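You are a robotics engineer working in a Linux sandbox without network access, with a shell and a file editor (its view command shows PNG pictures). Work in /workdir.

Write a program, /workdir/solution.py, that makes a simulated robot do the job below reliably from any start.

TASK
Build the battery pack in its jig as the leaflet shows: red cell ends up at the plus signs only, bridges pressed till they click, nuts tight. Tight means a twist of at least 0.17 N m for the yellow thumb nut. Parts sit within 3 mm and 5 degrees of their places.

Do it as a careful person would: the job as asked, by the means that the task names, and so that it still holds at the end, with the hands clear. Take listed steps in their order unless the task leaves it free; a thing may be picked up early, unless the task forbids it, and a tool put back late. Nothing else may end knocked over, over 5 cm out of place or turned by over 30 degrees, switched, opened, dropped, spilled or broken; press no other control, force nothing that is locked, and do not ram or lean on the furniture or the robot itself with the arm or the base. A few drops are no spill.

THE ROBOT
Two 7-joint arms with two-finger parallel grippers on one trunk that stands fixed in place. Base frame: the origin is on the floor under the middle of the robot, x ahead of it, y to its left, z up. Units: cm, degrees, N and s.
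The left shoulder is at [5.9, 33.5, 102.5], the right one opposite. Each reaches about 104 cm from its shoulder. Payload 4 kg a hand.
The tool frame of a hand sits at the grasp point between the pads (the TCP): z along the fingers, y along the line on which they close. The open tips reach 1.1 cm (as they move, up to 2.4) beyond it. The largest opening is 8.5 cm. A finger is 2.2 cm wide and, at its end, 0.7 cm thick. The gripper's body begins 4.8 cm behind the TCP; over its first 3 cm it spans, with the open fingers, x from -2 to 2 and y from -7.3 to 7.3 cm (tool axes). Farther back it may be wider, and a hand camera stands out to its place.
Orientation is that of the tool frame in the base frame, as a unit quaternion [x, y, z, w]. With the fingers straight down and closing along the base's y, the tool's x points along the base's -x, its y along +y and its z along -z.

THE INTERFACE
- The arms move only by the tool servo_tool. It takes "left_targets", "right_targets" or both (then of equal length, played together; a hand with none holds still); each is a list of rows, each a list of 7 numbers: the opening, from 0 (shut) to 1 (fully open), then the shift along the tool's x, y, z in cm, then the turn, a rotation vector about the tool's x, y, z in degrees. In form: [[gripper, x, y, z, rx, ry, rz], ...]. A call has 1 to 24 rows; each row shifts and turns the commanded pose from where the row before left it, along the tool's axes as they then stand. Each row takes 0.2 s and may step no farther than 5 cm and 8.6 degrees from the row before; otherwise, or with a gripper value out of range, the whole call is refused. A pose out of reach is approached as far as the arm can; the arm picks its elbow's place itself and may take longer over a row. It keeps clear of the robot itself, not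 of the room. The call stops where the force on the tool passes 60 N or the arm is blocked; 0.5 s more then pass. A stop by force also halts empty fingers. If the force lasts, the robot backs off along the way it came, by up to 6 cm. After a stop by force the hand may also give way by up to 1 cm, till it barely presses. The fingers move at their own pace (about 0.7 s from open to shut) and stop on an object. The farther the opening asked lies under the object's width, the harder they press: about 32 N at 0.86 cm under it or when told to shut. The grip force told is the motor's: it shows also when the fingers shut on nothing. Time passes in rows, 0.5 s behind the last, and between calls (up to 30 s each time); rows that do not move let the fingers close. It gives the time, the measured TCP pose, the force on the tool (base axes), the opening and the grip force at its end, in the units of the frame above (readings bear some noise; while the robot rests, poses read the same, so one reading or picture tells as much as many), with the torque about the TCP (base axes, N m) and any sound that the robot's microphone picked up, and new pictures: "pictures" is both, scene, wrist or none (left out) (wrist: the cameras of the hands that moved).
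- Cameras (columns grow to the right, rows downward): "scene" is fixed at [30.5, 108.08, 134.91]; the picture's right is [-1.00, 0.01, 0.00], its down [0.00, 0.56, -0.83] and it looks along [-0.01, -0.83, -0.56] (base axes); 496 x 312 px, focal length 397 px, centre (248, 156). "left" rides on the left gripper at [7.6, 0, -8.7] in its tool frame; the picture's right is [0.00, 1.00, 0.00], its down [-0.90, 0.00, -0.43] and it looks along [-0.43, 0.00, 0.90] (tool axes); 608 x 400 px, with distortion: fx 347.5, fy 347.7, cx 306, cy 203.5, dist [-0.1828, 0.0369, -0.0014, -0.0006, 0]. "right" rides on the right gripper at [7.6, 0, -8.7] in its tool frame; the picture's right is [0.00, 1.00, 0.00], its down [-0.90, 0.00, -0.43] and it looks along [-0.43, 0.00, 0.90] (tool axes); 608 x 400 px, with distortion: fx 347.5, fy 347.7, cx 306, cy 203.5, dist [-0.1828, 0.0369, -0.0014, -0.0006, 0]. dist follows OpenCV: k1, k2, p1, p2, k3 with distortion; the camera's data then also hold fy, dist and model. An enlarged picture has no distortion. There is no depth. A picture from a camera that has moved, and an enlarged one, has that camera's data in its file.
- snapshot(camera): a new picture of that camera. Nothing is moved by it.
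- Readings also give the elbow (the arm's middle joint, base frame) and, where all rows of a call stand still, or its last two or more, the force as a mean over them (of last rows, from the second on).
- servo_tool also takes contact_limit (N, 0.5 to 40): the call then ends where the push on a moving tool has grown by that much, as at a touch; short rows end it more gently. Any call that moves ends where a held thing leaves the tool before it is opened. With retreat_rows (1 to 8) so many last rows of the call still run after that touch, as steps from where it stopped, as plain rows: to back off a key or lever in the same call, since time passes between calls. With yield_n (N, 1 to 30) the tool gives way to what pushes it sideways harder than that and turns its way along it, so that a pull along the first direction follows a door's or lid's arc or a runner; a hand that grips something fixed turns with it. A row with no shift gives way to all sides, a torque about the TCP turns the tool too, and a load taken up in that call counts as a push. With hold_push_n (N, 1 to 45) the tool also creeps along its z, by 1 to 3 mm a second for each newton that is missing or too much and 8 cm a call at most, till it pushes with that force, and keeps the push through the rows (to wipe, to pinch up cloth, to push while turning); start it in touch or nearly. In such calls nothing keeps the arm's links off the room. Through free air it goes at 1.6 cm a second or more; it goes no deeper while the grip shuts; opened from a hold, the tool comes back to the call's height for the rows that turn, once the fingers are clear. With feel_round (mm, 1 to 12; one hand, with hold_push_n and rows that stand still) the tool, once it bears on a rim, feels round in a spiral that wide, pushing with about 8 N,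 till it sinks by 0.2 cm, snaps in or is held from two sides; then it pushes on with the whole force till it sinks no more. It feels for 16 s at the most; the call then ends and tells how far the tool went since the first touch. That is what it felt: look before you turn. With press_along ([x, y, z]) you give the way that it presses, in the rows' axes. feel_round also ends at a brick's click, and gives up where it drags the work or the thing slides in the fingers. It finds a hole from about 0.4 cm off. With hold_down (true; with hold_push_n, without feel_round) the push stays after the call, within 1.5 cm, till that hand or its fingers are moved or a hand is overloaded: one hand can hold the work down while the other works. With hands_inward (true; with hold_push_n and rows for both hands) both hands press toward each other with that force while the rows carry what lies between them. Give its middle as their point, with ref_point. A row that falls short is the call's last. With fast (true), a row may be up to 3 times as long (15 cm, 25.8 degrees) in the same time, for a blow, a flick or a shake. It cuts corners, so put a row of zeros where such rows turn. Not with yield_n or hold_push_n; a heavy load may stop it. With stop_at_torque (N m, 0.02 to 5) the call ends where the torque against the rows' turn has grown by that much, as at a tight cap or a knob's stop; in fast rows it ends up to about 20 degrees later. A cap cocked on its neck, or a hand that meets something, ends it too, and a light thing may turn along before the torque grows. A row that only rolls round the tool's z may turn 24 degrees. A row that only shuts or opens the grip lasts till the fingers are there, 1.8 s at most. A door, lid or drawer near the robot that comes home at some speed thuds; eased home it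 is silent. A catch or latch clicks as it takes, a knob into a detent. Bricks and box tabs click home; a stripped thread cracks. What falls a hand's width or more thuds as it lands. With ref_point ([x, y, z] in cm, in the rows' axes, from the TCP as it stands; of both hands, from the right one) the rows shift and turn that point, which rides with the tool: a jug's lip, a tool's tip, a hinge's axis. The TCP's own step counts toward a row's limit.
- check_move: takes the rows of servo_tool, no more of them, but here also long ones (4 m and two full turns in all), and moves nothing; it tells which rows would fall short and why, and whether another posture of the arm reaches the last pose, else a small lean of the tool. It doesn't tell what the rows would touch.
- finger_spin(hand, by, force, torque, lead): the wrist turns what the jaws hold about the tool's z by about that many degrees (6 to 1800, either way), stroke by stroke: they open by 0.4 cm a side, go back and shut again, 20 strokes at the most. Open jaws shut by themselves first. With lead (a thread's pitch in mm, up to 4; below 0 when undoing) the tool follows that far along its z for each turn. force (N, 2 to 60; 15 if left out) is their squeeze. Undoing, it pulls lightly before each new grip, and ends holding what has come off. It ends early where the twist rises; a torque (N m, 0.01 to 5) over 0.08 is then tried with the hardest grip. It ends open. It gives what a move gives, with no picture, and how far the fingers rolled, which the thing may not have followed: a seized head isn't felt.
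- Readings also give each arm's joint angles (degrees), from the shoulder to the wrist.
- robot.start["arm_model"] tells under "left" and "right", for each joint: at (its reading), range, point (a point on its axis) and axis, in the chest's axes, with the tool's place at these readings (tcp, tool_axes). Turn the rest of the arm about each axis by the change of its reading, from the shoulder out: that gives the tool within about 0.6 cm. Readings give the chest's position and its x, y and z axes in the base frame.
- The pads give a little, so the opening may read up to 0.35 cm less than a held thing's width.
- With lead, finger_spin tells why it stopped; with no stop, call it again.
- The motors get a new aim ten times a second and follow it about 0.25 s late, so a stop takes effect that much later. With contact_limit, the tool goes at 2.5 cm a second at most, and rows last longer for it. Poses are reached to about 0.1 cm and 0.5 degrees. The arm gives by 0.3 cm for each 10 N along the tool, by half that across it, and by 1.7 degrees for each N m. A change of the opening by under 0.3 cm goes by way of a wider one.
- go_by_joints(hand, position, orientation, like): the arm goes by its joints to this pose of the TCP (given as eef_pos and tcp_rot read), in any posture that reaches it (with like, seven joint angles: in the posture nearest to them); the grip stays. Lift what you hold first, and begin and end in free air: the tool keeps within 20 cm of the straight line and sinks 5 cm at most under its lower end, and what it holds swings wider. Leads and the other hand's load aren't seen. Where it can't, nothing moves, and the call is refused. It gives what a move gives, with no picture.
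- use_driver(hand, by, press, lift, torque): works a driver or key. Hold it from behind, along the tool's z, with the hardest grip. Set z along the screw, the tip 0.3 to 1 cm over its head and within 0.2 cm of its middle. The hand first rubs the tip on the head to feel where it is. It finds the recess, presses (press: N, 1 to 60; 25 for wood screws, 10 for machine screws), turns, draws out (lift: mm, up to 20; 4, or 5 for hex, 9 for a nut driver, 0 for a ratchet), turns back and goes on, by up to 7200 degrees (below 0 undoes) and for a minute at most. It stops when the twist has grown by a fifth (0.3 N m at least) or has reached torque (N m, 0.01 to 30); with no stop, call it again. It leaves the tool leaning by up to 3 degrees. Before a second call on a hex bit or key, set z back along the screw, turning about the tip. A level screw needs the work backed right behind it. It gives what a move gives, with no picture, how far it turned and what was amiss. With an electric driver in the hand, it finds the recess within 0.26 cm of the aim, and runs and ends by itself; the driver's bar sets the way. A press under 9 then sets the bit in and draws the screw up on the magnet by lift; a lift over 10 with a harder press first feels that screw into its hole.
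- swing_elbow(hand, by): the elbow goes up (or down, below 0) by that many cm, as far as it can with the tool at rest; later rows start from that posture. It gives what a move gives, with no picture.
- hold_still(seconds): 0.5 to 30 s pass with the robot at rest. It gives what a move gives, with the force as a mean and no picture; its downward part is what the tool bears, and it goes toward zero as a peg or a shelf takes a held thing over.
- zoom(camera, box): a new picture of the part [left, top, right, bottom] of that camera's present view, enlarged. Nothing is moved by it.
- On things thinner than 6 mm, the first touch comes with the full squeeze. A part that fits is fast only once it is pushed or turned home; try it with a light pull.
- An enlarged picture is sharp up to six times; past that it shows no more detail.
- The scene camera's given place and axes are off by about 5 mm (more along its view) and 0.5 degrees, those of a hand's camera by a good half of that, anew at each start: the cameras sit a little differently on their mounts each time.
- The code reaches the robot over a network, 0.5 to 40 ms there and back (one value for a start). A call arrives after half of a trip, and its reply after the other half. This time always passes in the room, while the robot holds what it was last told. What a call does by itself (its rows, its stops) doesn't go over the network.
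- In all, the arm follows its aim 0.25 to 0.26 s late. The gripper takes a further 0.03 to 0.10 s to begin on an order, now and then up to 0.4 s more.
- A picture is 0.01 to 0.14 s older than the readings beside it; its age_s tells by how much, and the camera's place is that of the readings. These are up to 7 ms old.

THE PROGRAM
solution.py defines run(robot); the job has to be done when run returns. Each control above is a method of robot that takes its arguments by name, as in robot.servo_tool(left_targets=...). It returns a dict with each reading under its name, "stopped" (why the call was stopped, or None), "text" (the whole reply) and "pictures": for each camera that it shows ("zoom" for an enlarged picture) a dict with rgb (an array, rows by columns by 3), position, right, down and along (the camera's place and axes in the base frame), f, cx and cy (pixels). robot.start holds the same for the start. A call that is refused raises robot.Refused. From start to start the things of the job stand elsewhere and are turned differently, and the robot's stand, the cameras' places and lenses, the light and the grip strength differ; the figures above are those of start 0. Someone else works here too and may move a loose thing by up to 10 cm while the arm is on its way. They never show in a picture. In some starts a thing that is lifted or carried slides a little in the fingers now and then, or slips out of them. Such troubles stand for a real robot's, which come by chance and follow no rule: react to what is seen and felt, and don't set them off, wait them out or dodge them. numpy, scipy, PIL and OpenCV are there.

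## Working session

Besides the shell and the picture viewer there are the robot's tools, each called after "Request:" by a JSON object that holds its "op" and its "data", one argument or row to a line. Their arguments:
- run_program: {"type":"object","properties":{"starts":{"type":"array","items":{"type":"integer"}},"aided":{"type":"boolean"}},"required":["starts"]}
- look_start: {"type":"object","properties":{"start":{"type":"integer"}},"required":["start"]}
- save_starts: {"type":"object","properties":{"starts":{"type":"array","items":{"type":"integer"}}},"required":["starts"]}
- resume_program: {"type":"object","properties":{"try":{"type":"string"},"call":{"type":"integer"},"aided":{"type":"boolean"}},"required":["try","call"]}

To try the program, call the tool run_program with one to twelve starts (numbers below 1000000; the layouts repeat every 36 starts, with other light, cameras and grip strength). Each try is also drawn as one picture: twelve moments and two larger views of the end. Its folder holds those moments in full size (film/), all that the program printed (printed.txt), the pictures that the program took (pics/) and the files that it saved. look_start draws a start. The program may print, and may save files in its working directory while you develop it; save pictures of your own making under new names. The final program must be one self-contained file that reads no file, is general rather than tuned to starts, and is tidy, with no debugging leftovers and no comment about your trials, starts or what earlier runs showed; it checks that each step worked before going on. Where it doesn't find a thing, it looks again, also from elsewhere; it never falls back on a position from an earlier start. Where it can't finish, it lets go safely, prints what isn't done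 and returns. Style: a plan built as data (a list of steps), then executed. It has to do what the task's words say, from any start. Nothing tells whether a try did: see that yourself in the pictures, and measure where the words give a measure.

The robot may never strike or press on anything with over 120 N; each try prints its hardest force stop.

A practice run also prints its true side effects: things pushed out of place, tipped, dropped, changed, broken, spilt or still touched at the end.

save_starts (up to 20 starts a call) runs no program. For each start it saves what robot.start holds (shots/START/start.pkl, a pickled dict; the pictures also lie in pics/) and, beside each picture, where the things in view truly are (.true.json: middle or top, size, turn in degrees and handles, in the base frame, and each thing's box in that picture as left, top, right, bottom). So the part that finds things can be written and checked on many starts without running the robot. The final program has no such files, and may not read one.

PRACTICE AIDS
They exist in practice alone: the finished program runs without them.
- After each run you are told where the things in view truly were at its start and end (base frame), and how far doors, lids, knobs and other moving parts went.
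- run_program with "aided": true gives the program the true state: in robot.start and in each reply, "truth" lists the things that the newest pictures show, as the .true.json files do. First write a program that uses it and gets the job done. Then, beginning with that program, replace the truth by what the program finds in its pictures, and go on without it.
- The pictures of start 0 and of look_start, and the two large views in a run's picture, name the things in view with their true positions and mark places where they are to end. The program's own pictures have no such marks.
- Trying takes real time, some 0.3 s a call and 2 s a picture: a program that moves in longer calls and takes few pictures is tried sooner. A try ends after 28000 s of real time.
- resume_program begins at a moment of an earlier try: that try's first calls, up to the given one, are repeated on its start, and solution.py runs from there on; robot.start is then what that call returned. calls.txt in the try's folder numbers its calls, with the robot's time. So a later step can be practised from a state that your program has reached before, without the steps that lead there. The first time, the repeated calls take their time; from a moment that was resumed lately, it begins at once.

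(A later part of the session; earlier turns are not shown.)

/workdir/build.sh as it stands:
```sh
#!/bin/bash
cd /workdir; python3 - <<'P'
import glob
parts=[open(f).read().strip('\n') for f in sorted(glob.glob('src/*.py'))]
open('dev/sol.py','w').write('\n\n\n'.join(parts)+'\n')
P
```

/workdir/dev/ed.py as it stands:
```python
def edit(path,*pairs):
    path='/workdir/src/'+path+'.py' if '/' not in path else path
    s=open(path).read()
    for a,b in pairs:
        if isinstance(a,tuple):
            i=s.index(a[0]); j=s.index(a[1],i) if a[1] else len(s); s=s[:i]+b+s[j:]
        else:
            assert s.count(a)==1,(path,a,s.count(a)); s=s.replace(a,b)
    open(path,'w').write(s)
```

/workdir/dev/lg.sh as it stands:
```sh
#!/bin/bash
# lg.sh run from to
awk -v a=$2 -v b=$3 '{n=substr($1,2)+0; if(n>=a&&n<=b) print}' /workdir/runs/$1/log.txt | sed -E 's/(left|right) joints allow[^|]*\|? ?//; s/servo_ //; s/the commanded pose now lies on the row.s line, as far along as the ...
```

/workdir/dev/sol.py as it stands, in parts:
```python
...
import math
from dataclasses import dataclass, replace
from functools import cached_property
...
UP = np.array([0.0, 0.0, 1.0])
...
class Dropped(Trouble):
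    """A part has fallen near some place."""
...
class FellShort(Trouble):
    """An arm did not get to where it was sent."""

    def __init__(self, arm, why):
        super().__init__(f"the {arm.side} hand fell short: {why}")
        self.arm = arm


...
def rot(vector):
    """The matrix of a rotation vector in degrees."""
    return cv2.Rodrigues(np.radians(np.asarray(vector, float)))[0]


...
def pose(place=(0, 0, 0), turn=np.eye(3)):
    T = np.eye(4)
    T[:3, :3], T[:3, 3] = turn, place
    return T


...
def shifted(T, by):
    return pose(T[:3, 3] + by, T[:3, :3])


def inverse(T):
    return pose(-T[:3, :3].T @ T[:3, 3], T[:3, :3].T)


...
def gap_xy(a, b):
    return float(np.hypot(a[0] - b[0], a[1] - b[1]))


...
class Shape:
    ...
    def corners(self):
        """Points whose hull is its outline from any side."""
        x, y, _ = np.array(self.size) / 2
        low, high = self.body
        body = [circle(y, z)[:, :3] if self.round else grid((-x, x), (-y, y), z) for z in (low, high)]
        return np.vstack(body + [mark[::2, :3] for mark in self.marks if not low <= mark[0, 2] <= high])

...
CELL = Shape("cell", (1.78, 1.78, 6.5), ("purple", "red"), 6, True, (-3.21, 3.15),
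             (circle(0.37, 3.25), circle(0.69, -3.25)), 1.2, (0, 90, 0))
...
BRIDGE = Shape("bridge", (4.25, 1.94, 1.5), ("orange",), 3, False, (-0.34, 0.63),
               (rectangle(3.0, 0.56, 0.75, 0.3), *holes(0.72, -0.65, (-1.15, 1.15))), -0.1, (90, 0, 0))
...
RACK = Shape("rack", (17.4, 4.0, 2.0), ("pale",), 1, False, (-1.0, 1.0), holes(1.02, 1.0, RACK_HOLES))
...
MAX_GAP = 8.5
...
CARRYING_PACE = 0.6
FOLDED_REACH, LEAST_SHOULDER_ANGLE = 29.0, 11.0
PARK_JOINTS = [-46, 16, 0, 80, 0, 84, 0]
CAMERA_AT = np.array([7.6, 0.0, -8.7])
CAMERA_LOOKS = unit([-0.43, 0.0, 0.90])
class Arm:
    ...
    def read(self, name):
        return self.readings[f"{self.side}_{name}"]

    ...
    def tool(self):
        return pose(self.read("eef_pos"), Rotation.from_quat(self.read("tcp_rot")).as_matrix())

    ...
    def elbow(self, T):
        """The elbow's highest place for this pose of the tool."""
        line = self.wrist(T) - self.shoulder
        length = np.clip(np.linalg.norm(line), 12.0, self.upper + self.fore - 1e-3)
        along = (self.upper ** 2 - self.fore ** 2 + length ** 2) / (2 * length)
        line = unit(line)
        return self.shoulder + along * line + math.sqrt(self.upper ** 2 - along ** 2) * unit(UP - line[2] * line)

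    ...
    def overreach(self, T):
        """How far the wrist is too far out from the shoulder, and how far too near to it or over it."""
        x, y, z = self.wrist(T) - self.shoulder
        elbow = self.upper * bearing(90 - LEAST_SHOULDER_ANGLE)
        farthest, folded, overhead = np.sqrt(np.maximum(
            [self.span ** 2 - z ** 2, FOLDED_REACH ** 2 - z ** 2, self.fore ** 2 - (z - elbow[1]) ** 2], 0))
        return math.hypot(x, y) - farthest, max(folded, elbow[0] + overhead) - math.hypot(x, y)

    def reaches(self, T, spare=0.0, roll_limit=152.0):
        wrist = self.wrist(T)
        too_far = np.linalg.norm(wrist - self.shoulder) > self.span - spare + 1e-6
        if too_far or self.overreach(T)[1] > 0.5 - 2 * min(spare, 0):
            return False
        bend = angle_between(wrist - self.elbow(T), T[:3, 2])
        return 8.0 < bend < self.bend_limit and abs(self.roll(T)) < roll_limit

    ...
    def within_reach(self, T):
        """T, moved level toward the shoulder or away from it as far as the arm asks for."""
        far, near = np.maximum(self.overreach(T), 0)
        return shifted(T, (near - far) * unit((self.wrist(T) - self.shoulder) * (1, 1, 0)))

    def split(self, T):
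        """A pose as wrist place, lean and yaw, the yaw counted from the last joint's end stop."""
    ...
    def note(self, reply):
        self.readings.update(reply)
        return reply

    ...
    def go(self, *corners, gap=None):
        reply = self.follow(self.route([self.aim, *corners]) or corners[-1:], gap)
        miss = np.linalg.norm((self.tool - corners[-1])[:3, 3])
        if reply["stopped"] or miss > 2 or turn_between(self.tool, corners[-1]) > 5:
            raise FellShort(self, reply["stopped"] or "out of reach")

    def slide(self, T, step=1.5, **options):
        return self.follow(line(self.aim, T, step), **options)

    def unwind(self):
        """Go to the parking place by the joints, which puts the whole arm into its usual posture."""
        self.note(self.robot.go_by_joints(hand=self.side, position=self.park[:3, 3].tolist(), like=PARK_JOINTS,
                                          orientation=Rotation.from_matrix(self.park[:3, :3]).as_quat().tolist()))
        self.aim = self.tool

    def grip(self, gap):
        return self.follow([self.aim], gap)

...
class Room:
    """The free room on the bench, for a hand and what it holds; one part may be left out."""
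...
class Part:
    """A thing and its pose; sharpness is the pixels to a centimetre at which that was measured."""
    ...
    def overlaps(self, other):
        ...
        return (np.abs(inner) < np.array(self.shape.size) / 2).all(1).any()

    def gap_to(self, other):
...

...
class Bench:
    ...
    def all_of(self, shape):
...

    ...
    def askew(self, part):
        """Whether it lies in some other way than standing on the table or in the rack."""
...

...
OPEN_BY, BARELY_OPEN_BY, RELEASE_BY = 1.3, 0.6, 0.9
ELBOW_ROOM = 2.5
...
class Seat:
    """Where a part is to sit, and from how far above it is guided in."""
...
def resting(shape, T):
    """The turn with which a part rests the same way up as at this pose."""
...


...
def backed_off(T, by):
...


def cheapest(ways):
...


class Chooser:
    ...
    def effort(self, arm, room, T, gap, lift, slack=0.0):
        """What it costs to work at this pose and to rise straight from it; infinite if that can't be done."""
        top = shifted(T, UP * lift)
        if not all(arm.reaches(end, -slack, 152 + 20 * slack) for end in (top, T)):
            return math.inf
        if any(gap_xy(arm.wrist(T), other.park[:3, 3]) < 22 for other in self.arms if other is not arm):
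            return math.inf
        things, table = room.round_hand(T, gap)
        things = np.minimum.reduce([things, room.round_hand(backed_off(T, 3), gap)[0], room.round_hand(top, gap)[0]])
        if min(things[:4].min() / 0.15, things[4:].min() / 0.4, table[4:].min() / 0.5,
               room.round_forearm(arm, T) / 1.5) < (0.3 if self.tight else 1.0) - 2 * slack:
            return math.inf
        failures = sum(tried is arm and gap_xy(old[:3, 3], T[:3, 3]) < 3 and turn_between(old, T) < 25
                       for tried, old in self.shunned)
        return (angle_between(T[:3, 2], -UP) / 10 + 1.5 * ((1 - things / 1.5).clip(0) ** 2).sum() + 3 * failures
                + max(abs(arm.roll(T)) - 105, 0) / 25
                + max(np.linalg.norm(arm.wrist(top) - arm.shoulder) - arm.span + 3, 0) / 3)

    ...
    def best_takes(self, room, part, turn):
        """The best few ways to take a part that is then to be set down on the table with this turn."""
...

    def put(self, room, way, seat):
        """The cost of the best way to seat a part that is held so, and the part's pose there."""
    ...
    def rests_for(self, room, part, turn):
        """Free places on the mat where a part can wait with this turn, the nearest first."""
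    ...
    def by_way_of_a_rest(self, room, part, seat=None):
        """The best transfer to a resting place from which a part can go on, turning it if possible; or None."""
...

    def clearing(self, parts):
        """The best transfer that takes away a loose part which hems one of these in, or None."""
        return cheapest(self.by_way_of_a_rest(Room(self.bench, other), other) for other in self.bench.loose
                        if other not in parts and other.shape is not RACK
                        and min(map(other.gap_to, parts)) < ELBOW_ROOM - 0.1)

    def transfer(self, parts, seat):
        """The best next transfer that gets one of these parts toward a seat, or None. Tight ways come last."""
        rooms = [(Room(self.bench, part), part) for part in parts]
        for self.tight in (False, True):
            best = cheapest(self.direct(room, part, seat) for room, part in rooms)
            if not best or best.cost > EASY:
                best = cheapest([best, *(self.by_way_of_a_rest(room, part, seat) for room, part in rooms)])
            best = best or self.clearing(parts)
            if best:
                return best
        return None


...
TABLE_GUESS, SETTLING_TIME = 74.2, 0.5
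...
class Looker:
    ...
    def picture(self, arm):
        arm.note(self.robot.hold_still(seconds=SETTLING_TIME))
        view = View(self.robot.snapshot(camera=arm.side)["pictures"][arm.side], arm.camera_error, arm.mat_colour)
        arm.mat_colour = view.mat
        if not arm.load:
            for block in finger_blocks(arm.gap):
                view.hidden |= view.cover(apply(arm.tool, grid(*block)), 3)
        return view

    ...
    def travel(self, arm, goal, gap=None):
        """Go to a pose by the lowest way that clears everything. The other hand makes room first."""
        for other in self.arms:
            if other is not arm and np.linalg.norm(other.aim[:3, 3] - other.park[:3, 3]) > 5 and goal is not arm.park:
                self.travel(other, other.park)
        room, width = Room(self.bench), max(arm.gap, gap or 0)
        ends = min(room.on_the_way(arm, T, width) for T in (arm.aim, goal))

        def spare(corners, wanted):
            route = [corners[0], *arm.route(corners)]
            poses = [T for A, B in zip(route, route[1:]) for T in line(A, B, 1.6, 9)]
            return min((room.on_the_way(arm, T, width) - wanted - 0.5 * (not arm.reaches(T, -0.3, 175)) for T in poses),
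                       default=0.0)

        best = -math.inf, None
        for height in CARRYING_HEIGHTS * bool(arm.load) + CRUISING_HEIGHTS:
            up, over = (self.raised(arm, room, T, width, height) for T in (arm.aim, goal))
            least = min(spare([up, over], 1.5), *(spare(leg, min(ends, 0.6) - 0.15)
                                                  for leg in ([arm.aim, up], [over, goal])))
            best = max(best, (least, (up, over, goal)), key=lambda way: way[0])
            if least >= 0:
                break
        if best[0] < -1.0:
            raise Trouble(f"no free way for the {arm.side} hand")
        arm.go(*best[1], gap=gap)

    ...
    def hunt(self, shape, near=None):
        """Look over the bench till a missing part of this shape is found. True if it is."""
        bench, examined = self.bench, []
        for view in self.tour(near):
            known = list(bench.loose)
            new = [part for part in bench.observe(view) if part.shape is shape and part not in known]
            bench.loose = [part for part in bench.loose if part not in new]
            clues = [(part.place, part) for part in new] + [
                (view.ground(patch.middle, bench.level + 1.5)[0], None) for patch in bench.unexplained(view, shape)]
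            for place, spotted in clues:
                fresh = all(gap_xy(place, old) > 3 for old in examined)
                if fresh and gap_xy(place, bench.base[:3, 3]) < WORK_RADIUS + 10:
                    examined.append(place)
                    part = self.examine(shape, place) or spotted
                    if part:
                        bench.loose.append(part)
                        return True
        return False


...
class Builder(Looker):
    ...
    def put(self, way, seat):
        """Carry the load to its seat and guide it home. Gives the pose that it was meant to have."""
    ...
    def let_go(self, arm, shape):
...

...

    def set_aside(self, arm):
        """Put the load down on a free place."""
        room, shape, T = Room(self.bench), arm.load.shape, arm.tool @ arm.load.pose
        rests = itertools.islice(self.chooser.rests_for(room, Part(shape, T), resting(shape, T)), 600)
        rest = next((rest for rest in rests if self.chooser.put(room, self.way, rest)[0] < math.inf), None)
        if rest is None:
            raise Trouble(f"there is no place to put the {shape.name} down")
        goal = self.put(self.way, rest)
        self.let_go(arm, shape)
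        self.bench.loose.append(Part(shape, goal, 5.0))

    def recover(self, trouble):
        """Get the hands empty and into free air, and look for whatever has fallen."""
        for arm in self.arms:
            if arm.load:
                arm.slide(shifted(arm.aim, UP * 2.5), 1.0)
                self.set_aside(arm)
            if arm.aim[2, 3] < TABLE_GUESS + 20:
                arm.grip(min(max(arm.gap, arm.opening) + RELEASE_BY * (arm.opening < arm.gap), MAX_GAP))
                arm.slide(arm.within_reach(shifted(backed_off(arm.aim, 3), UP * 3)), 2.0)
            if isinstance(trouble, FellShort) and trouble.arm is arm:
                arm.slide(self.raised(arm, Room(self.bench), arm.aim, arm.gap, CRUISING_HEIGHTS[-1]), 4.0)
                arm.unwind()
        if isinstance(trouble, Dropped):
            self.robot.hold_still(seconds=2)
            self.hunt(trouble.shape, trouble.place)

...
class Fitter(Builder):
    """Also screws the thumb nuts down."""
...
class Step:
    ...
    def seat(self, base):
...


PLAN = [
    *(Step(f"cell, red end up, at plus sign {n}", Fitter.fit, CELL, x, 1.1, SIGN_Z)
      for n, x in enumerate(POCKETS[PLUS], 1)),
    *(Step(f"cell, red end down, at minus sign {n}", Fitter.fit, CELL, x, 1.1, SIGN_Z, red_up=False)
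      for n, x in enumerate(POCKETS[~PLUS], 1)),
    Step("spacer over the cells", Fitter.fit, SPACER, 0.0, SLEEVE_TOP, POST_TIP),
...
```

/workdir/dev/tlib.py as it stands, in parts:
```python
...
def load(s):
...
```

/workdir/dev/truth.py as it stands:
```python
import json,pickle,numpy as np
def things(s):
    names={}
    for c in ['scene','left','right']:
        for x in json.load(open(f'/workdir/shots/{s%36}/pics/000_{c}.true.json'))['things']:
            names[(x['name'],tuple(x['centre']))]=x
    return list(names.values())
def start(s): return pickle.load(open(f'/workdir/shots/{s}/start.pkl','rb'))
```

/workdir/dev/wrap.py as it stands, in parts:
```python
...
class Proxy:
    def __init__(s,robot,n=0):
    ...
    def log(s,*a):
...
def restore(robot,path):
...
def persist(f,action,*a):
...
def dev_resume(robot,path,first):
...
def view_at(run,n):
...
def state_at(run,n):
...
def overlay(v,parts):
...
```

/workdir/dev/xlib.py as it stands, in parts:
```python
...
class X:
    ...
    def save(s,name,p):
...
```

```bash
cd /workdir; cat > /tmp/t8.py <<'P'
import sys; sys.path.insert(0,'/workdir/dev')
from wrap import *
import collections
devs=[]
class R: start={}; Refused=Exception
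os.chdir('/tmp')
for f in sorted(glob.glob('/workdir/runs/02[37]_*/state_*.pkl')):
    try: b=restore(R,f)
    except Exception as e: continue
    for a in b.arms:
        q=a.read('joint angles'); d=np.linalg.norm(np.array(a.read('elbow'))-a.elbow(a.tool))
        devs.append(d)
        if q[5]<0 or q[1]<0 or d>16 or abs(q[0])>140: print(f[14:],a.side,np.round(q).astype(int),'elbow dev %.0f'%d)
print(np.percentile(devs,[50,75,90,95,99]),len(devs))
P
python3 /tmp/t8.py | tail -50;  grep -n "" runs/027_start115/log.txt | awk -F'[][]' '{split($2,a," "); if (a[1]>=405 && a[1]<=468) print}' | grep "travel" | cut -c1-120
```

```text
023_start114/state_185_trouble.pkl right [  59   77  130  116  122 -117 -175] elbow dev 48
023_start114/state_937_stepwithdraw.pkl left [  2  30  81  83 -30  91  31] elbow dev 17
023_start121/state_346_trouble.pkl left [ 59  64  55  73  -6  45 -74] elbow dev 17
023_start127/state_0_stepprepare.pkl left [134 -43  78  84  43 103 131] elbow dev 25
023_start127/state_9_trouble.pkl left [175 -46  93  63  48 106  93] elbow dev 19
027_start108/state_254_step7.pkl left [-26  42 -59 109  49  61  34] elbow dev 19
027_start108/state_274_step8.pkl left [-45  42 -64 110  46  58  51] elbow dev 20
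027_start108/state_394_step11.pkl left [-38  41 -63 110  44  58  46] elbow dev 20
027_start108/state_415_step12.pkl left [-50  41 -63 105  40  62  60] elbow dev 19
027_start108/state_426_trouble.pkl left [-10  46 -63  95  44  68  53] elbow dev 19
027_start110/state_0_stepprepare.pkl right [-43  34 -83  87  34  89 141] elbow dev 19
027_start111/state_0_stepprepare.pkl left [-31  37 -78  82  36  89 135] elbow dev 19
027_start115/state_477_trouble.pkl left [  28   81 -108   44  -84 -109  176] elbow dev 22
027_start115/state_479_trouble.pkl left [  28   80 -108   44  -85 -110  176] elbow dev 22
027_start115/state_481_trouble.pkl left [  28   80 -110   45  -83 -111  175] elbow dev 23
027_start115/state_483_trouble.pkl left [  27   80 -110   45  -83 -111  175] elbow dev 23
027_start115/state_485_trouble.pkl left [  27   79 -110   45  -84 -111  175] elbow dev 23
027_start115/state_487_trouble.pkl left [  26   80 -112   45  -83 -112  176] elbow dev 23
027_start115/state_489_stepwithdraw.pkl left [  26   79 -112   45  -83 -113  175] elbow dev 23
027_start115/state_491_trouble.pkl left [  26   79 -113   45  -84 -113  175] elbow dev 23
027_start115/state_493_trouble.pkl left [  25   78 -113   45  -84 -113  175] elbow dev 23
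027_start115/state_495_trouble.pkl left [  25   78 -115   44  -83 -115  176] elbow dev 23
027_start115/state_497_trouble.pkl left [  25   78 -115   45  -83 -115  175] elbow dev 23
027_start115/state_499_trouble.pkl left [  24   78 -115   46  -84 -115  175] elbow dev 23
027_start120/state_1058_trouble.pkl left [  2  30  82  83 -30  92  32] elbow dev 17
027_start120/state_1145_trouble.pkl left [  2  31  83  83 -31  92  32] elbow dev 17
027_start120/state_1232_trouble.pkl left [  2  32  83  83 -31  92  33] elbow dev 17
027_start120/state_1319_trouble.pkl left [  2  31  83  84 -31  92  33] elbow dev 18
027_start120/state_1406_trouble.pkl left [  2  31  82  83 -31  92  32] elbow dev 17
027_start120/state_1493_stepwithdraw.pkl left [  2  31  83  83 -31  92  33] elbow dev 17
027_start120/state_585_step3.pkl right [  4  62 -58  66  51  77 -42] elbow dev 17
027_start120/state_691_step4.pkl right [-92  37 -84  81  37  94 -34] elbow dev 20
027_start120/state_798_step5.pkl right [-92  38 -85  80  38  94 -34] elbow dev 21
027_start120/state_884_trouble.pkl left [  2  29  80  83 -28  91  30] elbow dev 16
027_start120/state_971_trouble.pkl left [  1  30  81  83 -30  92  32] elbow dev 17
027_start124/state_585_stepwithdraw.pkl right [ -2  55 -60  76  47  75  62] elbow dev 18
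027_start125/state_1187_trouble.pkl right [-14  50 -94 125  53  71  41] elbow dev 31
027_start125/state_1476_trouble.pkl right [  -4   64 -106  125   60   88   28] elbow dev 40
027_start125/state_1698_trouble.pkl right [ -15   68 -108  123   62   92   27] elbow dev 42
027_start125/state_1922_trouble.pkl right [ -15   65 -106  124   61   89   29] elbow dev 41
027_start125/state_2160_trouble.pkl right [  -2   66 -108  125   61   90   27] elbow dev 41
027_start125/state_2424_trouble.pkl right [  -5   63 -105  125   59   86   30] elbow dev 39
027_start125/state_2647_trouble.pkl right [ -17   65 -105  123   61   88   30] elbow dev 40
027_start125/state_2833_stepwithdraw.pkl right [  -1   69 -110  125   61   94   25] elbow dev 43
[ 4.54  8.32 10.74 14.87 24.66] 928
378:[405 629s] recover>hunt>examine>views_round>view_at>travel l servo_ 12  [66.93, 0.68, 88.73] F [-0.4, 0.4, -0.5] M [
381:[408 649s] approach>travel l servo_ 12  [66.84, -2.56, 82.64] F [0.0, 0.2, 0.2] M [-0.03, 0.03, -0.03] g 6.21 0.1 
389:[418 663s] put>travel l servo_ 20  [51.92, -7.97, 79.05] F [0.4, 1.1, 0.0] M [0.03, 0.03, 0.03] g 4.59 39.5 
398:[426 685s] approach>travel>travel l servo_ 24  [35.08, 64.0, 107.68] F [-0.7, 1.2, -0.1] M [0.01, 0.0, -0.02] g 5.66
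399:[427 690s] approach>travel r servo_ 19  [50.69, -8.99, 81.21] F [1.1, 0.0, 0.0] M [0.01, 0.0, 0.01] g 5.56 0.0 
407:[437 706s] put>travel r servo_ 24  [49.86, -10.71, 81.23] F [0.3, -0.2, 0.5] M [0.0, -0.01, 0.03] g 4.33 39.9 
408:[438 710s] put>travel r servo_ 21  [48.94, -13.42, 79.31] F [0.3, 0.5, 0.1] M [0.0, 0.02, 0.01] g 4.33 39.6 
417:[446 725s] approach>travel>travel r servo_ 24  [36.46, -58.72, 104.34] F [-1.1, 0.7, -0.1] M [-0.01, 0.02, 0.0] g 5.
418:[447 726s] approach>travel>travel r servo_ 3  [35.06, -64.06, 107.66] F [-0.5, -0.1, -0.1] M [0.02, -0.01, 0.0] g 5.
419:[448 731s] approach>travel l servo_ 22  [44.89, -6.6, 81.27] F [0.3, 0.5, -0.6] M [0.02, -0.01, 0.01] g 5.66 0.0 
427:[458 746s] put>travel l servo_ 24  [46.56, -16.84, 81.37] F [0.3, -0.3, -0.9] M [0.01, 0.0, 0.02] g 4.27 40.5 
428:[459 748s] put>travel l servo_ 2  [46.67, -16.8, 79.24] F [0.4, 0.4, -0.4] M [-0.03, -0.01, 0.0] g 4.27 39.7 
437:[467 759s] approach>travel l servo_ 20  [47.96, -15.99, 83.12] F [-0.8, -0.2, -0.5] M [0.03, -0.03, 0.01] g 3.29 0.0
```

```bash
cd /workdir; cat > solution.py <<'P'
import sys; sys.path.insert(0,'/workdir/dev')
from wrap import *
def run(robot):
    f=Fitter(robot)
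    for a in f.arms:
        def show(tag):
            print(tag,a.side[0],np.round(a.read('joint angles')).astype(int),'dev %.0f'%np.linalg.norm(np.array(a.read('elbow'))-a.elbow(a.tool)),'dz %.1f'%(a.elbow(a.tool)[2]-a.read('elbow')[2]),a.tool[:3,3],a.readings['t'])
        show('before')
        try:
            r=a.note(robot.swing_elbow(hand=a.side,by=30)); show('after'); print([l for l in r['text'].split('\n') if not l.startswith(('t:','left_','right_','chest'))])
        except robot.Refused as e: print('refused',e)
P
```

```text
(no output)
```

Request:
{"op": "run_program", "data": {
  "starts": [110,127],
  "aided": true
}}

```text
start 110: the program ran to its end; ended at 4 s after 2 calls; force stops 0; side effects: none; picture: runs/028_start110/film.png
truly, at the start (base frame, cm): purple cell middle [31.6, 19.3, 77.2], turned 147.0 degrees; purple cell middle [37.5, 9.0, 77.8], turned -90.0 degrees; purple cell middle [45.7, 2.8, 77.4], turned -17.0 degrees; purple cell middle [37.5, 3.4, 77.8], turned -90.0 degrees; purple cell middle [37.5, -5.0, 77.8], turned -90.0 degrees; purple cell middle [37.5, 0.6, 77.8], turned -90.0 degrees; cell spacer middle [37.4, -19.0, 74.7], turned -2.0 degrees; pack hood middle [53.8, -27.4, 75.1], turned -178.0 degrees; link bridge middle [45.7, 16.5, 74.7], turned -105.0 degrees; link bridge middle [57.8, -5.3, 74.9], turned -84.0 degrees; link bridge middle [60.2, 8.9, 74.9], turned -23.0 degrees; yellow thumb nut middle [49.9, -35.9, 74.9], turned -4.0 degrees; yellow thumb nut middle [59.3, -13.7, 74.9], turned 118.0 degrees; pack base middle [50.5, -13.5, 79.9], turned -90.0 degrees; amplifier board middle [59.9, 40.5, 77.3], turned -90.0 degrees; dome tweeter middle [68.5, 41.5, 75.3], turned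 -90.0 degrees
truly, at the end (base frame, cm): purple cell middle [31.6, 19.3, 77.2], turned 147.0 degrees; purple cell middle [37.5, 9.0, 77.8], turned -90.0 degrees; purple cell middle [45.7, 2.8, 77.4], turned -17.0 degrees; purple cell middle [37.5, 3.4, 77.8], turned -90.0 degrees; purple cell middle [37.5, -5.0, 77.8], turned -90.0 degrees; purple cell middle [37.5, 0.6, 77.8], turned -90.0 degrees; cell spacer middle [37.4, -19.0, 74.7], turned -2.0 degrees; pack hood middle [53.8, -27.4, 75.1], turned -178.0 degrees; link bridge middle [45.7, 16.5, 74.7], turned -105.0 degrees; link bridge middle [57.8, -5.3, 74.9], turned -84.0 degrees; link bridge middle [60.2, 8.9, 74.9], turned -23.0 degrees; yellow thumb nut middle [49.9, -35.9, 74.9], turned -4.0 degrees; yellow thumb nut middle [59.3, -13.7, 74.9], turned 118.0 degrees; pack base middle [50.5, -13.5, 79.9], turned -90.0 degrees; amplifier board middle [59.9, 40.5, 77.3], turned -90.0 degrees; dome tweeter middle [68.5, 41.5, 75.3], turned -90.0 degrees
before r [-43  34 -83  87  34  89 141] dev 19 dz 5.7 [ 46.04 -28.86 106.54] 0.0
after r [ -9  14 -20  88   5  79 170] dev 3 dz 0.1 [ 46.04 -28.85 106.55] 2.8
['right hand out of reach, approached as far as the arm can: row 1']
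before l [  4  29 -27  77  13  77 149] dev 6 dz 0.8 [ 52.01  15.72 101.71] 0.0
after l [ 13  27 -12  77   6  76 155] dev 3 dz 0.1 [ 52.    15.71 101.71] 4.1
['left hand out of reach, approached as far as the arm can: row 1']

start 127: the program ran to its end; ended at 4 s after 2 calls; force stops 0; side effects: none; picture: runs/028_start127/film.png
truly, at the start (base frame, cm): purple cell middle [72.6, 10.2, 77.4], turned 28.0 degrees; purple cell middle [68.2, 22.3, 77.8], turned -135.0 degrees; purple cell middle [59.7, 3.9, 77.4], turned 130.0 degrees; purple cell middle [64.3, 18.3, 77.8], turned -135.0 degrees; purple cell middle [60.7, 8.7, 77.4], turned -150.0 degrees; purple cell middle [62.3, 16.3, 77.8], turned -135.0 degrees; cell spacer middle [39.6, 3.1, 74.7], turned -144.0 degrees; pack hood middle [47.0, -3.0, 75.1], turned -123.0 degrees; link bridge middle [76.9, 19.9, 74.9], turned -161.0 degrees; link bridge middle [80.6, 14.7, 74.9], turned -178.0 degrees; link bridge middle [83.3, 0.3, 74.9], turned -113.0 degrees; yellow thumb nut middle [65.2, -19.2, 74.9], turned 134.0 degrees; yellow thumb nut middle [71.4, -12.1, 74.9], turned 25.0 degrees; pack base middle [61.5, -2.8, 79.9], turned -135.0 degrees
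truly, at the end (base frame, cm): purple cell middle [72.6, 10.2, 77.4], turned 28.0 degrees; purple cell middle [68.2, 22.3, 77.8], turned -135.0 degrees; purple cell middle [59.7, 3.9, 77.4], turned 130.0 degrees; purple cell middle [64.3, 18.3, 77.8], turned -135.0 degrees; purple cell middle [60.7, 8.7, 77.4], turned -150.0 degrees; purple cell middle [62.3, 16.3, 77.8], turned -135.0 degrees; cell spacer middle [39.6, 3.1, 74.7], turned -144.0 degrees; pack hood middle [47.0, -3.0, 75.1], turned -123.0 degrees; link bridge middle [76.9, 19.9, 74.9], turned -161.0 degrees; link bridge middle [80.6, 14.7, 74.9], turned -178.0 degrees; link bridge middle [83.3, 0.3, 74.9], turned -113.0 degrees; yellow thumb nut middle [65.2, -19.2, 74.9], turned 134.0 degrees; yellow thumb nut middle [71.4, -12.1, 74.9], turned 25.0 degrees; pack base middle [61.5, -2.8, 79.9], turned -135.0 degrees
before r [ -1  20 -42  77  13  88 140] dev 8 dz 0.7 [ 44.04 -13.23 110.14] 0.0
after r [  9  18 -26  77   8  87 146] dev 4 dz 0.8 [ 44.03 -13.22 110.14] 1.3
['right hand out of reach, approached as far as the arm can: row 1']
before l [134 -43  78  84  43 103 131] dev 25 dz 9.9 [ 46.11  28.86 110.25] 0.0
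after l [149 -15 135  83  10  86 166] dev 5 dz 0.2 [ 46.12  28.86 110.26] 4.0
['left hand out of reach, approached as far as the arm can: row 1']
```

```bash
cd /workdir; python3 - <<'P'
import sys; sys.path.insert(0,'dev')
from ed import edit
edit('10_math',
('''    def __init__(self, arm, why):
        super().__init__(f"the {arm.side} hand fell short: {why}")
        self.arm = arm
''','''    def __init__(self, arm, goal, why):
        super().__init__(f"the {arm.side} hand fell short: {why}")
        self.arm, self.goal = arm, goal
'''))
edit('30_arm',
("FOLDED_REACH, LEAST_SHOULDER_ANGLE = 29.0, 11.0\n","FOLDED_REACH, LEAST_SHOULDER_ANGLE = 29.0, 11.0\nELBOW_DRIFT, OFF_THE_OTHER_ARM = 11.0, 22.0\n"),
('''        if too_far or self.overreach(T)[1] > 0.5 - 2 * min(spare, 0):
''','''        crowded = min(gap_xy(wrist * (1, -1, 1), own) for own in (self.shoulder, self.park[:3, 3])) < OFF_THE_OTHER_ARM
        if too_far or crowded or self.overreach(T)[1] > 0.5 - 2 * min(spare, 0):
'''),
("raise FellShort(self, reply[\"stopped\"] or \"out of reach\")","raise FellShort(self, corners[-1], reply[\"stopped\"] or \"out of reach\")"),
('''        """Go to the parking place by the joints, which puts the whole arm into its usual posture."""
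''','''        """Rise and go to the parking place by the joints, which puts the whole arm into its usual posture."""
        self.slide(self.within_reach(shifted(self.aim, UP * max((self.park - self.aim)[2, 3], 0))), 4.0)
'''),
('''    def grip(self, gap):''','''    def keep_posture(self):
        """Unwind a shoulder or wrist that has flipped over, and swing a drifted elbow back up."""
        _, shoulder, _, _, _, wrist, _ = self.read("joint angles")
        with suppress(self.robot.Refused):
            if min(shoulder, wrist) < 0:
                self.unwind()
            elif np.linalg.norm(self.read("elbow") - self.elbow(self.tool)) > ELBOW_DRIFT:
                self.note(self.robot.swing_elbow(hand=self.side, by=30))
                self.aim = self.tool

    def grip(self, gap):'''))
edit('00_head',("from dataclasses","from contextlib import suppress\nfrom dataclasses"))
edit('60_choose',
('''        if any(gap_xy(arm.wrist(T), other.park[:3, 3]) < 22 for other in self.arms if other is not arm):
            return math.inf
''',''))
edit('70_looking',
('''        room, width = Room(self.bench), max(arm.gap, gap or 0)
''','''        if not arm.load:
            arm.keep_posture()
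        room, width = Room(self.bench), max(arm.gap, gap or 0)
'''))
edit('80_building',
(('    def set_aside(self, arm):','        if isinstance(trouble, Dropped):'),
'''    def set_aside(self, way):
        """Put the load down on a free place, or else back where it was."""
        room, shape = Room(self.bench), way.part.shape
        rests = itertools.islice(self.chooser.rests_for(room, way.part, resting(shape, way.seat.pose)), 600)
        ways = (replace(way, cost=self.chooser.put(room, way, rest)[0], seat=rest) for rest in rests)
        best = cheapest(itertools.islice((way for way in ways if way.cost < math.inf), 40))
        goal = self.put(way, best.seat if best else Seat(way.take @ inverse(way.grip), RACK.size[2]))
        self.let_go(way.arm, shape)
        self.bench.loose.append(Part(shape, goal, 5.0))

    def recover(self, trouble):
        """Get the hands empty and into free air, and look for whatever has fallen."""
        for arm in self.arms:
            if arm.load:
                arm.slide(shifted(arm.aim, UP * 2.5), 1.0)
            elif arm.aim[2, 3] < TABLE_GUESS + 20:
                arm.grip(min(max(arm.gap, arm.opening) + RELEASE_BY * (arm.opening < arm.gap), MAX_GAP))
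                arm.slide(arm.within_reach(shifted(backed_off(arm.aim, 3), UP * 3)), 2.0)
            if isinstance(trouble, FellShort) and trouble.arm is arm:
                if self.chooser:
                    self.chooser.shunned.append((arm, trouble.goal))
                arm.unwind()
            if arm.load:
                self.set_aside(self.way)
'''))
P
./build.sh; python3 dev/lint.py; python3 - <<'P'
import pickle
for s in range(36):
    d=pickle.load(open(f'/workdir/shots/{s}/start.pkl','rb'))
    for h in ('left','right'):
        q=d[h+'_joint angles']
        if q[1]<3 or q[5]<10: print(s,h,q)
P
cat > /tmp/t9.py <<'P'
import sys; sys.path.insert(0,'/workdir/dev')
from wrap import *
f=state_at('027_start116',219); b=f.bench; c=f.chooser
print(c.shunned and [(a.side,T[:3,3]) for a,T in c.shunned])
for p in b.loose: print(p.shape.name,p.place,'z',p.pose[:3,2],'x',p.pose[:3,0])
cell=[p for p in b.all_of(CELL) if b.askew(p)][0]
print([(p.shape.name,round(cell.gap_to(p),2)) for p in b.loose if cell.gap_to(p)<4])
for c.tight in (False,True):
  for turn in (np.eye(3),rot(CELL.side)):
    print(c.tight,[(w.arm.side,round(w.cost,1),round(w.width,1)) for w in c.best_takes(Room(b,cell),cell,turn)])
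  for o in b.all_of(BRIDGE):
    print(' bridge',o.place,[(w.arm.side,round(w.cost,1),round(w.width,1)) for w in c.best_takes(Room(b,o),o,np.eye(3))][:3])
b.loose=[p for p in b.loose if p.shape is not BRIDGE]
for turn in (np.eye(3),rot(CELL.side)):
    print('free',[(w.arm.side,round(w.cost,1),round(w.width,1)) for w in c.best_takes(Room(b,cell),cell,turn)])
v,d=view_at('027_start116',216); from PIL import Image; Image.fromarray(overlay(v,f.bench.loose)).save('/workdir/m.png')
P
python3 /tmp/t9.py
```

```text
UNDEFINED top x
UNDEFINED top y
UNDEFINED top angle
UNDEFINED top z
unknown attrs set()
long lines []
25 left [121.5, -35.7, 81.1, 90.6, 35.3, 94.6, 140.8]
28 left [129.5, -45.4, 78.7, 94.8, 44.5, 94.6, 129.1]
31 left [119.6, -35.3, 81.4, 93.0, 34.9, 92.5, 141.6]
32 left [127.8, -43.7, 77.4, 92.8, 42.8, 96.6, 131.1]
[('right', array([69.14, -3.58, 81.16]))]
rack [70.33 10.16 75.18] z [0. 0. 1.] x [0.71 0.71 0.  ]
cell [75.28 15.15 77.83] z [ 0. -0. -1.] x [1. 0. 0.]
cell [69.34  9.22 77.83] z [ 0. -0. -1.] x [1. 0. 0.]
cell [71.31 11.19 77.83] z [ 0. -0. -1.] x [1. 0. 0.]
bridge [86.13  0.35 74.93] z [0. 0. 1.] x [0.81 0.59 0.  ]
bridge [78.95  0.65 74.93] z [0. 0. 1.] x [-0.89  0.46  0.  ]
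nut [ 62.99 -26.19  74.88] z [0. 0. 1.] x [1. 0. 0.]
nut [ 59.   -29.84  74.88] z [0. 0. 1.] x [1. 0. 0.]
bridge [98.32 -0.93 74.93] z [0. 0. 1.] x [-0.92  0.39  0.  ]
spacer [42.76 -9.91 74.68] z [0. 0. 1.] x [0.88 0.48 0.  ]
hood [ 50.27 -19.99  75.08] z [0. 0. 1.] x [0.65 0.76 0.  ]
bridge [82.86 -1.72 74.93] z [0. 0. 1.] x [-0.88  0.48  0.  ]
cell [79.86  0.48 75.15] z [0.47 0.88 0.04] x [ 0.02  0.03 -1.  ]
[('bridge', np.float64(3.03)), ('bridge', np.float64(0.06)), ('bridge', np.float64(0.69)), ('cell', np.float64(0.0))]
False []
False []
 bridge [86.13  0.35 74.93] [('right', np.float64(4.5), np.float64(1.9)), ('right', np.float64(6.9), np.float64(1.9)), ('right', np.float64(8.0), np.float64(1.9))]
 bridge [78.95  0.65 74.93] []
 bridge [98.32 -0.93 74.93] [('left', np.float64(6.9), np.float64(1.9)), ('left', np.float64(9.3), np.float64(1.9)), ('right', np.float64(12.6), np.float64(1.9))]
 bridge [82.86 -1.72 74.93] []
True []
True []
 bridge [86.13  0.35 74.93] [('right', np.float64(4.6), np.float64(1.9)), ('right', np.float64(6.1), np.float64(1.9)), ('right', np.float64(8.0), np.float64(1.9))]
 bridge [78.95  0.65 74.93] []
 bridge [98.32 -0.93 74.93] [('left', np.float64(6.9), np.float64(1.9)), ('left', np.float64(9.3), np.float64(1.9)), ('right', np.float64(12.6), np.float64(1.9))]
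 bridge [82.86 -1.72 74.93] []
free []
free [('left', np.float64(6.3), np.float64(1.8))]
```

View /workdir/m.png

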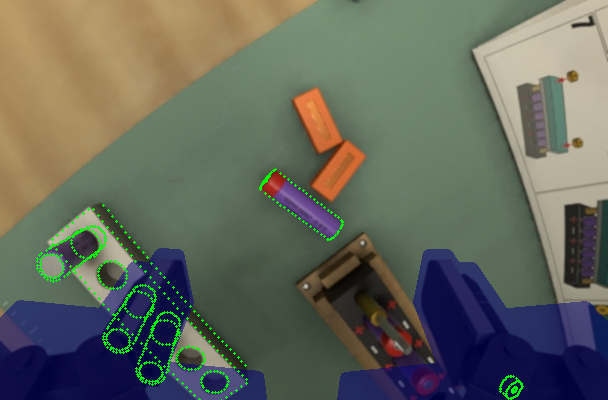

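```bash
cd /workdir; python3 - <<'P'
import sys; sys.path.insert(0,'dev')
from ed import edit
edit('70_looking',
('''                        bench.loose.append(part)
                        return True
''','''                        bench.loose = [old for old in bench.loose if old.shape is RACK or not old.overlaps(part)]
                        bench.loose.append(part)
                        return True
'''))
edit('60_choose',
(('    def clearing(self, parts):','    def transfer(self'),
'''    def clearing(self, parts):
        """The best transfer that takes away a loose part which hems these in, or hems that one in; or None."""
        near = [other for other in self.bench.loose
                if other not in parts and other.shape is not RACK and min(map(other.gap_to, parts)) < ELBOW_ROOM - 0.1]
        best = cheapest(self.by_way_of_a_rest(Room(self.bench, other), other) for other in near)
        return best or (self.clearing(parts + near) if near else None)

'''))
P
./build.sh; cat > /tmp/t9.py <<'P'
import sys; sys.path.insert(0,'/workdir/dev')
from wrap import *
f=state_at('027_start116',219); b=f.bench; c=f.chooser
cell=[p for p in b.all_of(CELL) if b.askew(p)][0]
b.loose=[p for p in b.loose if p is cell or p.shape is RACK or not p.overlaps(cell)]
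print([(p.shape.name,round(cell.gap_to(p),2)) for p in b.loose if cell.gap_to(p)<4])
seat=PLAN[2].seat(b.base)
for leg in range(7):
    t0=time.time(); t=c.transfer([cell],seat)
    if not t: print('NONE'); break
    P=c.put(Room(b,t.part),t,t.seat)[1]
    print(t.part.shape.name,t.part.place,'->',P[:3,3],P[:3,2],t.arm.side,round(t.cost,1),c.tight,round(time.time()-t0))
    t.part.pose=P; t.arm.aim=P@t.grip
    if t.seat is seat: break
P
python3 /tmp/t9.py
```

```text
[('bridge', np.float64(3.03)), ('bridge', np.float64(0.69)), ('cell', np.float64(0.0))]
bridge [86.13  0.35 74.93] -> [ 76.   -20.    74.93] [0. 0. 1.] right 9.1 False 9
bridge [82.86 -1.72 74.93] -> [60.    0.   74.93] [0. 0. 1.] left 9.2 False 8
cell [79.86  0.48 75.15] -> [52.    0.   75.07] [-0.5   0.87  0.  ] left 11.2 True 2
cell [52.    0.   75.07] -> [60.   -8.   77.43] [0. 0. 1.] left 11.4 False 3
cell [60.   -8.   77.43] -> [ 66.18 -12.36  78.53] [0. 0. 1.] right 0.3 False 0
```

```bash
cd /workdir; dev/lg.sh 027_start117 258 300 2>/dev/null | cut -c1-230 | sed -E 's/stopped in row ([0-9]+) \((left|right) hand\): the force on the tool changed.*/STOP\1/' | head -60
```

```text
[258 426s] approach>follow_part>look snapshot left pic 56
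[259 428s] approach l 3 {cl: 6} [41.63,59.34,79.13] F [-0.3,-1.0,0.2] g 3.22 0.0 
[261 429s] approach>follow_part>look snapshot left pic 57
[262 430s] take l 2 [41.66,59.25,78.56] F [0.6,-0.4,1.3] g 3.22 0.1 
[263 432s] take l 4 {cl: 4} [41.63,59.43,77.24] F [0.2,-0.3,-0.7] g 3.22 0.1 
[264 433s] take>grip l 1 [41.63,59.43,77.24] F [0.1,-0.3,0.1] g 1.98 42.0 
[265 434s] take l 3 [41.69,59.32,79.72] F [0.0,0.4,0.0] g 1.98 41.5 
[266 438s] put>travel l 20 [45.62,36.35,87.73] F [0.1,0.3,-0.6] g 1.98 41.8 
[268 440s] put>check_grip snapshot left pic 58
[268 440s] LOAD slid bridge pitch 0 fit [-0. -0.01 0.13] turn 0.0 e 0.90 true [ 0.02 -0.04 -0.12] 4
[268 440s] LOAD full bridge pitch 0 fit [ 0.08 -0.01 -0.02] turn -5.1 e 0.93 true [ 0.02 -0.04 -0.12] 4
[269 441s] put l 3 {cl: 4} [45.46,36.23,86.55] F [0.8,0.8,-0.8] g 1.98 41.8 
[270 442s] put l 2 {cl: 4} [45.53,36.2,86.03] F [-0.4,0.1,-0.2] g 1.98 42.0 
[271 443s] put l 8 {cl: 4} [45.62,36.16,85.1] F [-0.1,-0.2,0.5] g 1.98 41.7 stopped in row 6 : TOUCH; 
[272 445s] put l 6 {hold_push_n: 15} [45.63,36.18,85.03] F [-4.8,0.0,16.6] g 1.98 41.5 
[273 446s] put l 3 [45.6,36.17,85.91] F [0.1,-0.5,-0.9] g 1.98 42.1 
[275 447s] put>check_grip snapshot left pic 59
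[275 447s] LOAD slid bridge pitch 0 fit [-0. 0.01 0.1 ] turn 0.0 e 0.85 true [ 0.04 0.03 -0.12] 4
[275 447s] LOAD full bridge pitch 0 fit [0.05 0.01 0.06] turn -1.8 e 0.90 true [ 0.04 0.03 -0.12] 4
[276 448s] put l 1 {cl: 4} [45.54,36.22,86.18] F [-0.8,-0.3,0.6] g 1.98 41.5 
[277 449s] put l 2 {cl: 4} [45.47,36.33,85.95] F [-0.4,0.2,-0.1] g 1.98 42.1 
[278 450s] put l 8 {cl: 4} [45.61,36.27,85.09] F [0.7,0.0,0.6] g 1.98 41.6 stopped in row 6 : TOUCH; 
[279 452s] put l 6 {hold_push_n: 15} [45.63,36.26,85.01] F [-1.4,0.9,14.0] g 1.98 41.7 
[280 453s] put l 3 [45.4,36.08,86.04] F [-1.0,0.7,0.3] g 1.98 42.0 
[282 454s] put>check_grip snapshot left pic 60
[282 454s] LOAD slid bridge pitch 0 fit [-0. 0.02 0.02] turn 0.0 e 0.79 true [-0.04 0.02 -0.06] 4
[282 454s] LOAD full bridge pitch 0 fit [0.05 0.03 0.03] turn -1.7 e 0.84 true [-0.04 0.02 -0.06] 4
[283 455s] put l 1 {cl: 4} [45.54,36.24,86.23] F [-0.1,-0.1,-0.4] g 1.98 42.0 
[284 456s] put l 2 {cl: 4} [45.68,36.33,85.86] F [0.0,0.2,0.1] g 1.98 41.6 
[285 457s] put l 8 {cl: 4} [45.57,36.25,85.05] F [0.4,0.5,0.4] g 1.98 42.3 stopped in row 5 : TOUCH; 
[286 459s] put l 6 {hold_push_n: 15} [45.65,36.26,85.03] F [-2.6,-1.7,14.3] g 1.98 42.0 
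[287 460s] put l 3 [45.58,36.21,86.08] F [0.2,-0.7,0.2] g 1.98 41.5 
[287 460s] PRINT Trouble: the bridge wont go home.
[287 460s] TROUBLE the bridge wont go home
[288 461s] recover l 3 [45.47,36.28,88.57] F [0.3,-0.4,0.7] g 1.98 41.9 
[289 466s] recover>set_aside>put>travel l 22 [36.29,31.89,79.71] F [-0.2,0.1,-0.1] g 1.98 42.0 
[291 467s] recover>set_aside>put>check_grip snapshot left pic 61
[291 467s] LOAD slid bridge pitch 0 fit [-0. -0.03 0.08] turn -0.0 e 0.89 true [ 0.03 -0.04 -0.07] 4
[291 467s] LOAD full bridge pitch 0 fit [ 0. -0.03 0.09] turn -0.9 e 0.94 true [ 0.03 -0.04 -0.07] 4
[292 469s] recover>set_aside>put l 3 {cl: 4} [36.18,32.01,78.44] F [-0.3,0.0,-0.1] g 1.98 41.9 
[293 470s] recover>set_aside>put l 2 {cl: 4} [36.11,32.02,77.93] F [-0.1,-0.2,-0.5] g 1.98 41.9 
[294 471s] recover>set_aside>put l 10 {cl: 4} [36.12,32.0,77.41] F [0.4,-0.5,0.7] g 1.98 42.3 stopped in row 4 : TOUCH; 
[295 472s] recover>set_aside>let_go>grip l 1 [36.12,32.01,77.41] F [-1.0,0.5,0.1] g 3.06 0.1 
[296 473s] recover>set_aside>let_go l 2 [36.07,32.05,79.34] F [-1.2,-0.4,-0.2] g 3.06 0.1 
[297 474s] recover>grip l 1 [36.08,32.05,79.34] F [-0.2,0.4,0.0] g 3.97 0.2 
[298 475s] recover l 3 [36.03,32.12,85.36] F [0.0,0.5,-0.2] g 3.97 0.0 
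[299 476s] approach>travel l 2 [36.0,31.97,83.07] F [0.3,0.0,-0.5] g 3.29 0.1 
```

```bash
cd /workdir; cat > dev/resumetest.py <<'P'
import sys; sys.path.insert(0,'/workdir/dev')
from wrap import *
def go(robot,path,i,shape=None):
    f=dev_resume(robot,path,i); px=f.robot
    sol.print=lambda *a: px.log('PRINT',*a)
    for a in f.arms: a.note(robot.start)
    low=min(f.arms,key=lambda a:a.aim[2,3])
    f.recover(Dropped(shape,low.aim[:3,3]) if shape else FellShort(f.way.arm,f.way.arm.aim,'test'))
    ok=sol.persist(f,PLAN[i].action,PLAN[i]); print(ok)
    sol.persist(f,Fitter.withdraw)
P
cat > solution.py <<'P'
import sys; sys.path.insert(0,'/workdir/dev')
from resumetest import *
def run(robot):
    t=robot.start['t']
    if t>700: go(robot,'/workdir/runs/027_start115/state_477_trouble.pkl',9)
    elif t>340: go(robot,'/workdir/runs/027_start123/state_229_trouble.pkl',4)
    else: go(robot,'/workdir/runs/027_start116/state_148_trouble.pkl',1,CELL); 
P
grep "^148 " runs/027_start116/calls.txt; grep "DONE\|TROUBLE" runs/027_start116/log.txt | cut -c1-60 | head -6; ls runs/027_start116/state*
```

```text
148 255.5 s servo_tool
[43 63s] DONE prepare real 81 [[20, 44, 2, 62, -1, 75, -118]
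[57 91s] TROUBLE the cell slipped out of the fingers
[137 240s] DONE 0 real 298 [[14, 61, -18, 46, 14, 67, 18], [
[148 256s] TROUBLE the cell slipped out of the fingers
[187 322s] DONE 1 real 379 [[-39, 15, 11, 83, -3, 82, 4], [3
[202 346s] TROUBLE no hand can get at the cell
runs/027_start116/state_0_stepprepare.pkl
runs/027_start116/state_137_step1.pkl
runs/027_start116/state_148_trouble.pkl
runs/027_start116/state_187_step2.pkl
runs/027_start116/state_202_trouble.pkl
runs/027_start116/state_219_trouble.pkl
runs/027_start116/state_236_trouble.pkl
runs/027_start116/state_253_trouble.pkl
runs/027_start116/state_270_trouble.pkl
runs/027_start116/state_287_trouble.pkl
runs/027_start116/state_304_trouble.pkl
runs/027_start116/state_321_stepwithdraw.pkl
runs/027_start116/state_43_step0.pkl
runs/027_start116/state_57_trouble.pkl
```

Request:
{"op": "resume_program", "data": {
  "try": "027_start115",
  "call": 477,
  "aided": true
}}

```text
start 115: the program crashed; ended at 773 s after 3 calls; force stops 0; side effects: pack link2 is still touched; picture: runs/029_start115/film.png
truly, at the start (base frame, cm): purple cell middle [40.6, 19.9, 77.4], turned 85.0 degrees; purple cell middle [47.5, 19.0, 77.8], turned -90.0 degrees; purple cell middle [51.4, -2.3, 77.4], turned -149.0 degrees; purple cell middle [47.5, 13.4, 77.8], turned -90.0 degrees; purple cell middle [43.0, -0.2, 77.4], turned -144.0 degrees; purple cell middle [47.5, 10.6, 77.8], turned -90.0 degrees; cell spacer middle [42.4, -20.1, 74.7], turned -95.0 degrees; pack hood middle [58.6, -26.3, 75.1], turned 8.0 degrees; link bridge middle [60.1, 17.3, 74.9], turned 177.0 degrees; link bridge middle [68.2, 23.1, 74.9], turned 20.0 degrees; link bridge middle [63.9, 11.2, 74.9], turned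 -131.0 degrees; yellow thumb nut middle [59.2, -17.3, 74.9], turned -80.0 degrees; yellow thumb nut middle [65.5, -17.3, 74.9], turned 84.0 degrees; pack base middle [60.5, -3.5, 79.9], turned -90.0 degrees; leaflet middle [83.1, -8.6, 87.5], turned -99.0 degrees
truly, at the end (base frame, cm): purple cell middle [60.5, -7.0, 78.6], turned 55.0 degrees; purple cell middle [60.6, -0.1, 78.5], turned 101.0 degrees; purple cell middle [60.6, 2.2, 78.5], turned 1.0 degrees; purple cell middle [60.5, -9.3, 78.5], turned -105.0 degrees; purple cell middle [60.5, -2.4, 78.5], turned 159.0 degrees; purple cell middle [60.5, -4.7, 78.5], turned -31.0 degrees; cell spacer middle [60.5, -3.6, 81.7], turned -90.0 degrees; pack hood middle [58.6, -26.3, 75.1], turned 8.0 degrees; link bridge middle [60.6, 1.0, 82.6], turned 90.0 degrees; link bridge middle [60.5, -3.6, 82.6], turned -90.0 degrees; link bridge middle [51.4, -13.3, 89.9], turned 111.0 degrees; yellow thumb nut middle [59.2, -17.3, 74.9], turned -80.0 degrees; yellow thumb nut middle [65.5, -17.3, 74.9], turned 84.0 degrees; pack base middle [60.5, -3.5, 79.9], turned -90.0 degrees; leaflet middle [83.1, -8.6, 87.5], turned -99.0 degrees
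Traceback (most recent call last):
  File "solution.py", line 5, in run
    if t>700: go(robot,'/workdir/runs/027_start115/state_477_trouble.pkl',9)
              ~~^^^^^^^^^^^^^^^^^^^^^^^^^^^^^^^^^^^^^^^^^^^^^^^^^^^^^^^^^^^^
  File "/workdir/dev/resumetest.py", line 8, in go
    f.recover(Dropped(shape,low.aim[:3,3]) if shape else FellShort(f.way.arm,f.way.arm.aim,'test'))
    ~~~~~~~~~^^^^^^^^^^^^^^^^^^^^^^^^^^^^^^^^^^^^^^^^^^^^^^^^^^^^^^^^^^^^^^^^^^^^^^^^^^^^^^^^^^^^^^
  File "/workdir/dev/wrap.py", line 74, in recover
    _recover(self,trouble)
    ~~~~~~~~^^^^^^^^^^^^^^
  File "/workdir/dev/sol.py", line 1745, in recover
    arm.unwind()
    ~~~~~~~~~~^^
  File "/workdir/dev/sol.py", line 523, in unwind
    self.note(self.robot.go_by_joints(hand=self.side, position=self.park[:3, 3].tolist(), like=PARK_JOINTS,
              ~~~~~~~~~~~~~~~~~~~~~~~^^^^^^^^^^^^^^^^^^^^^^^^^^^^^^^^^^^^^^^^^^^^^^^^^^^^^^^^^^^^^^^^^^^^^^
  File "/workdir/dev/wrap.py", line 25, in call
    try: r=f(**k)
           ~^^^^^
Refused: it found no way there; nothing moved
```

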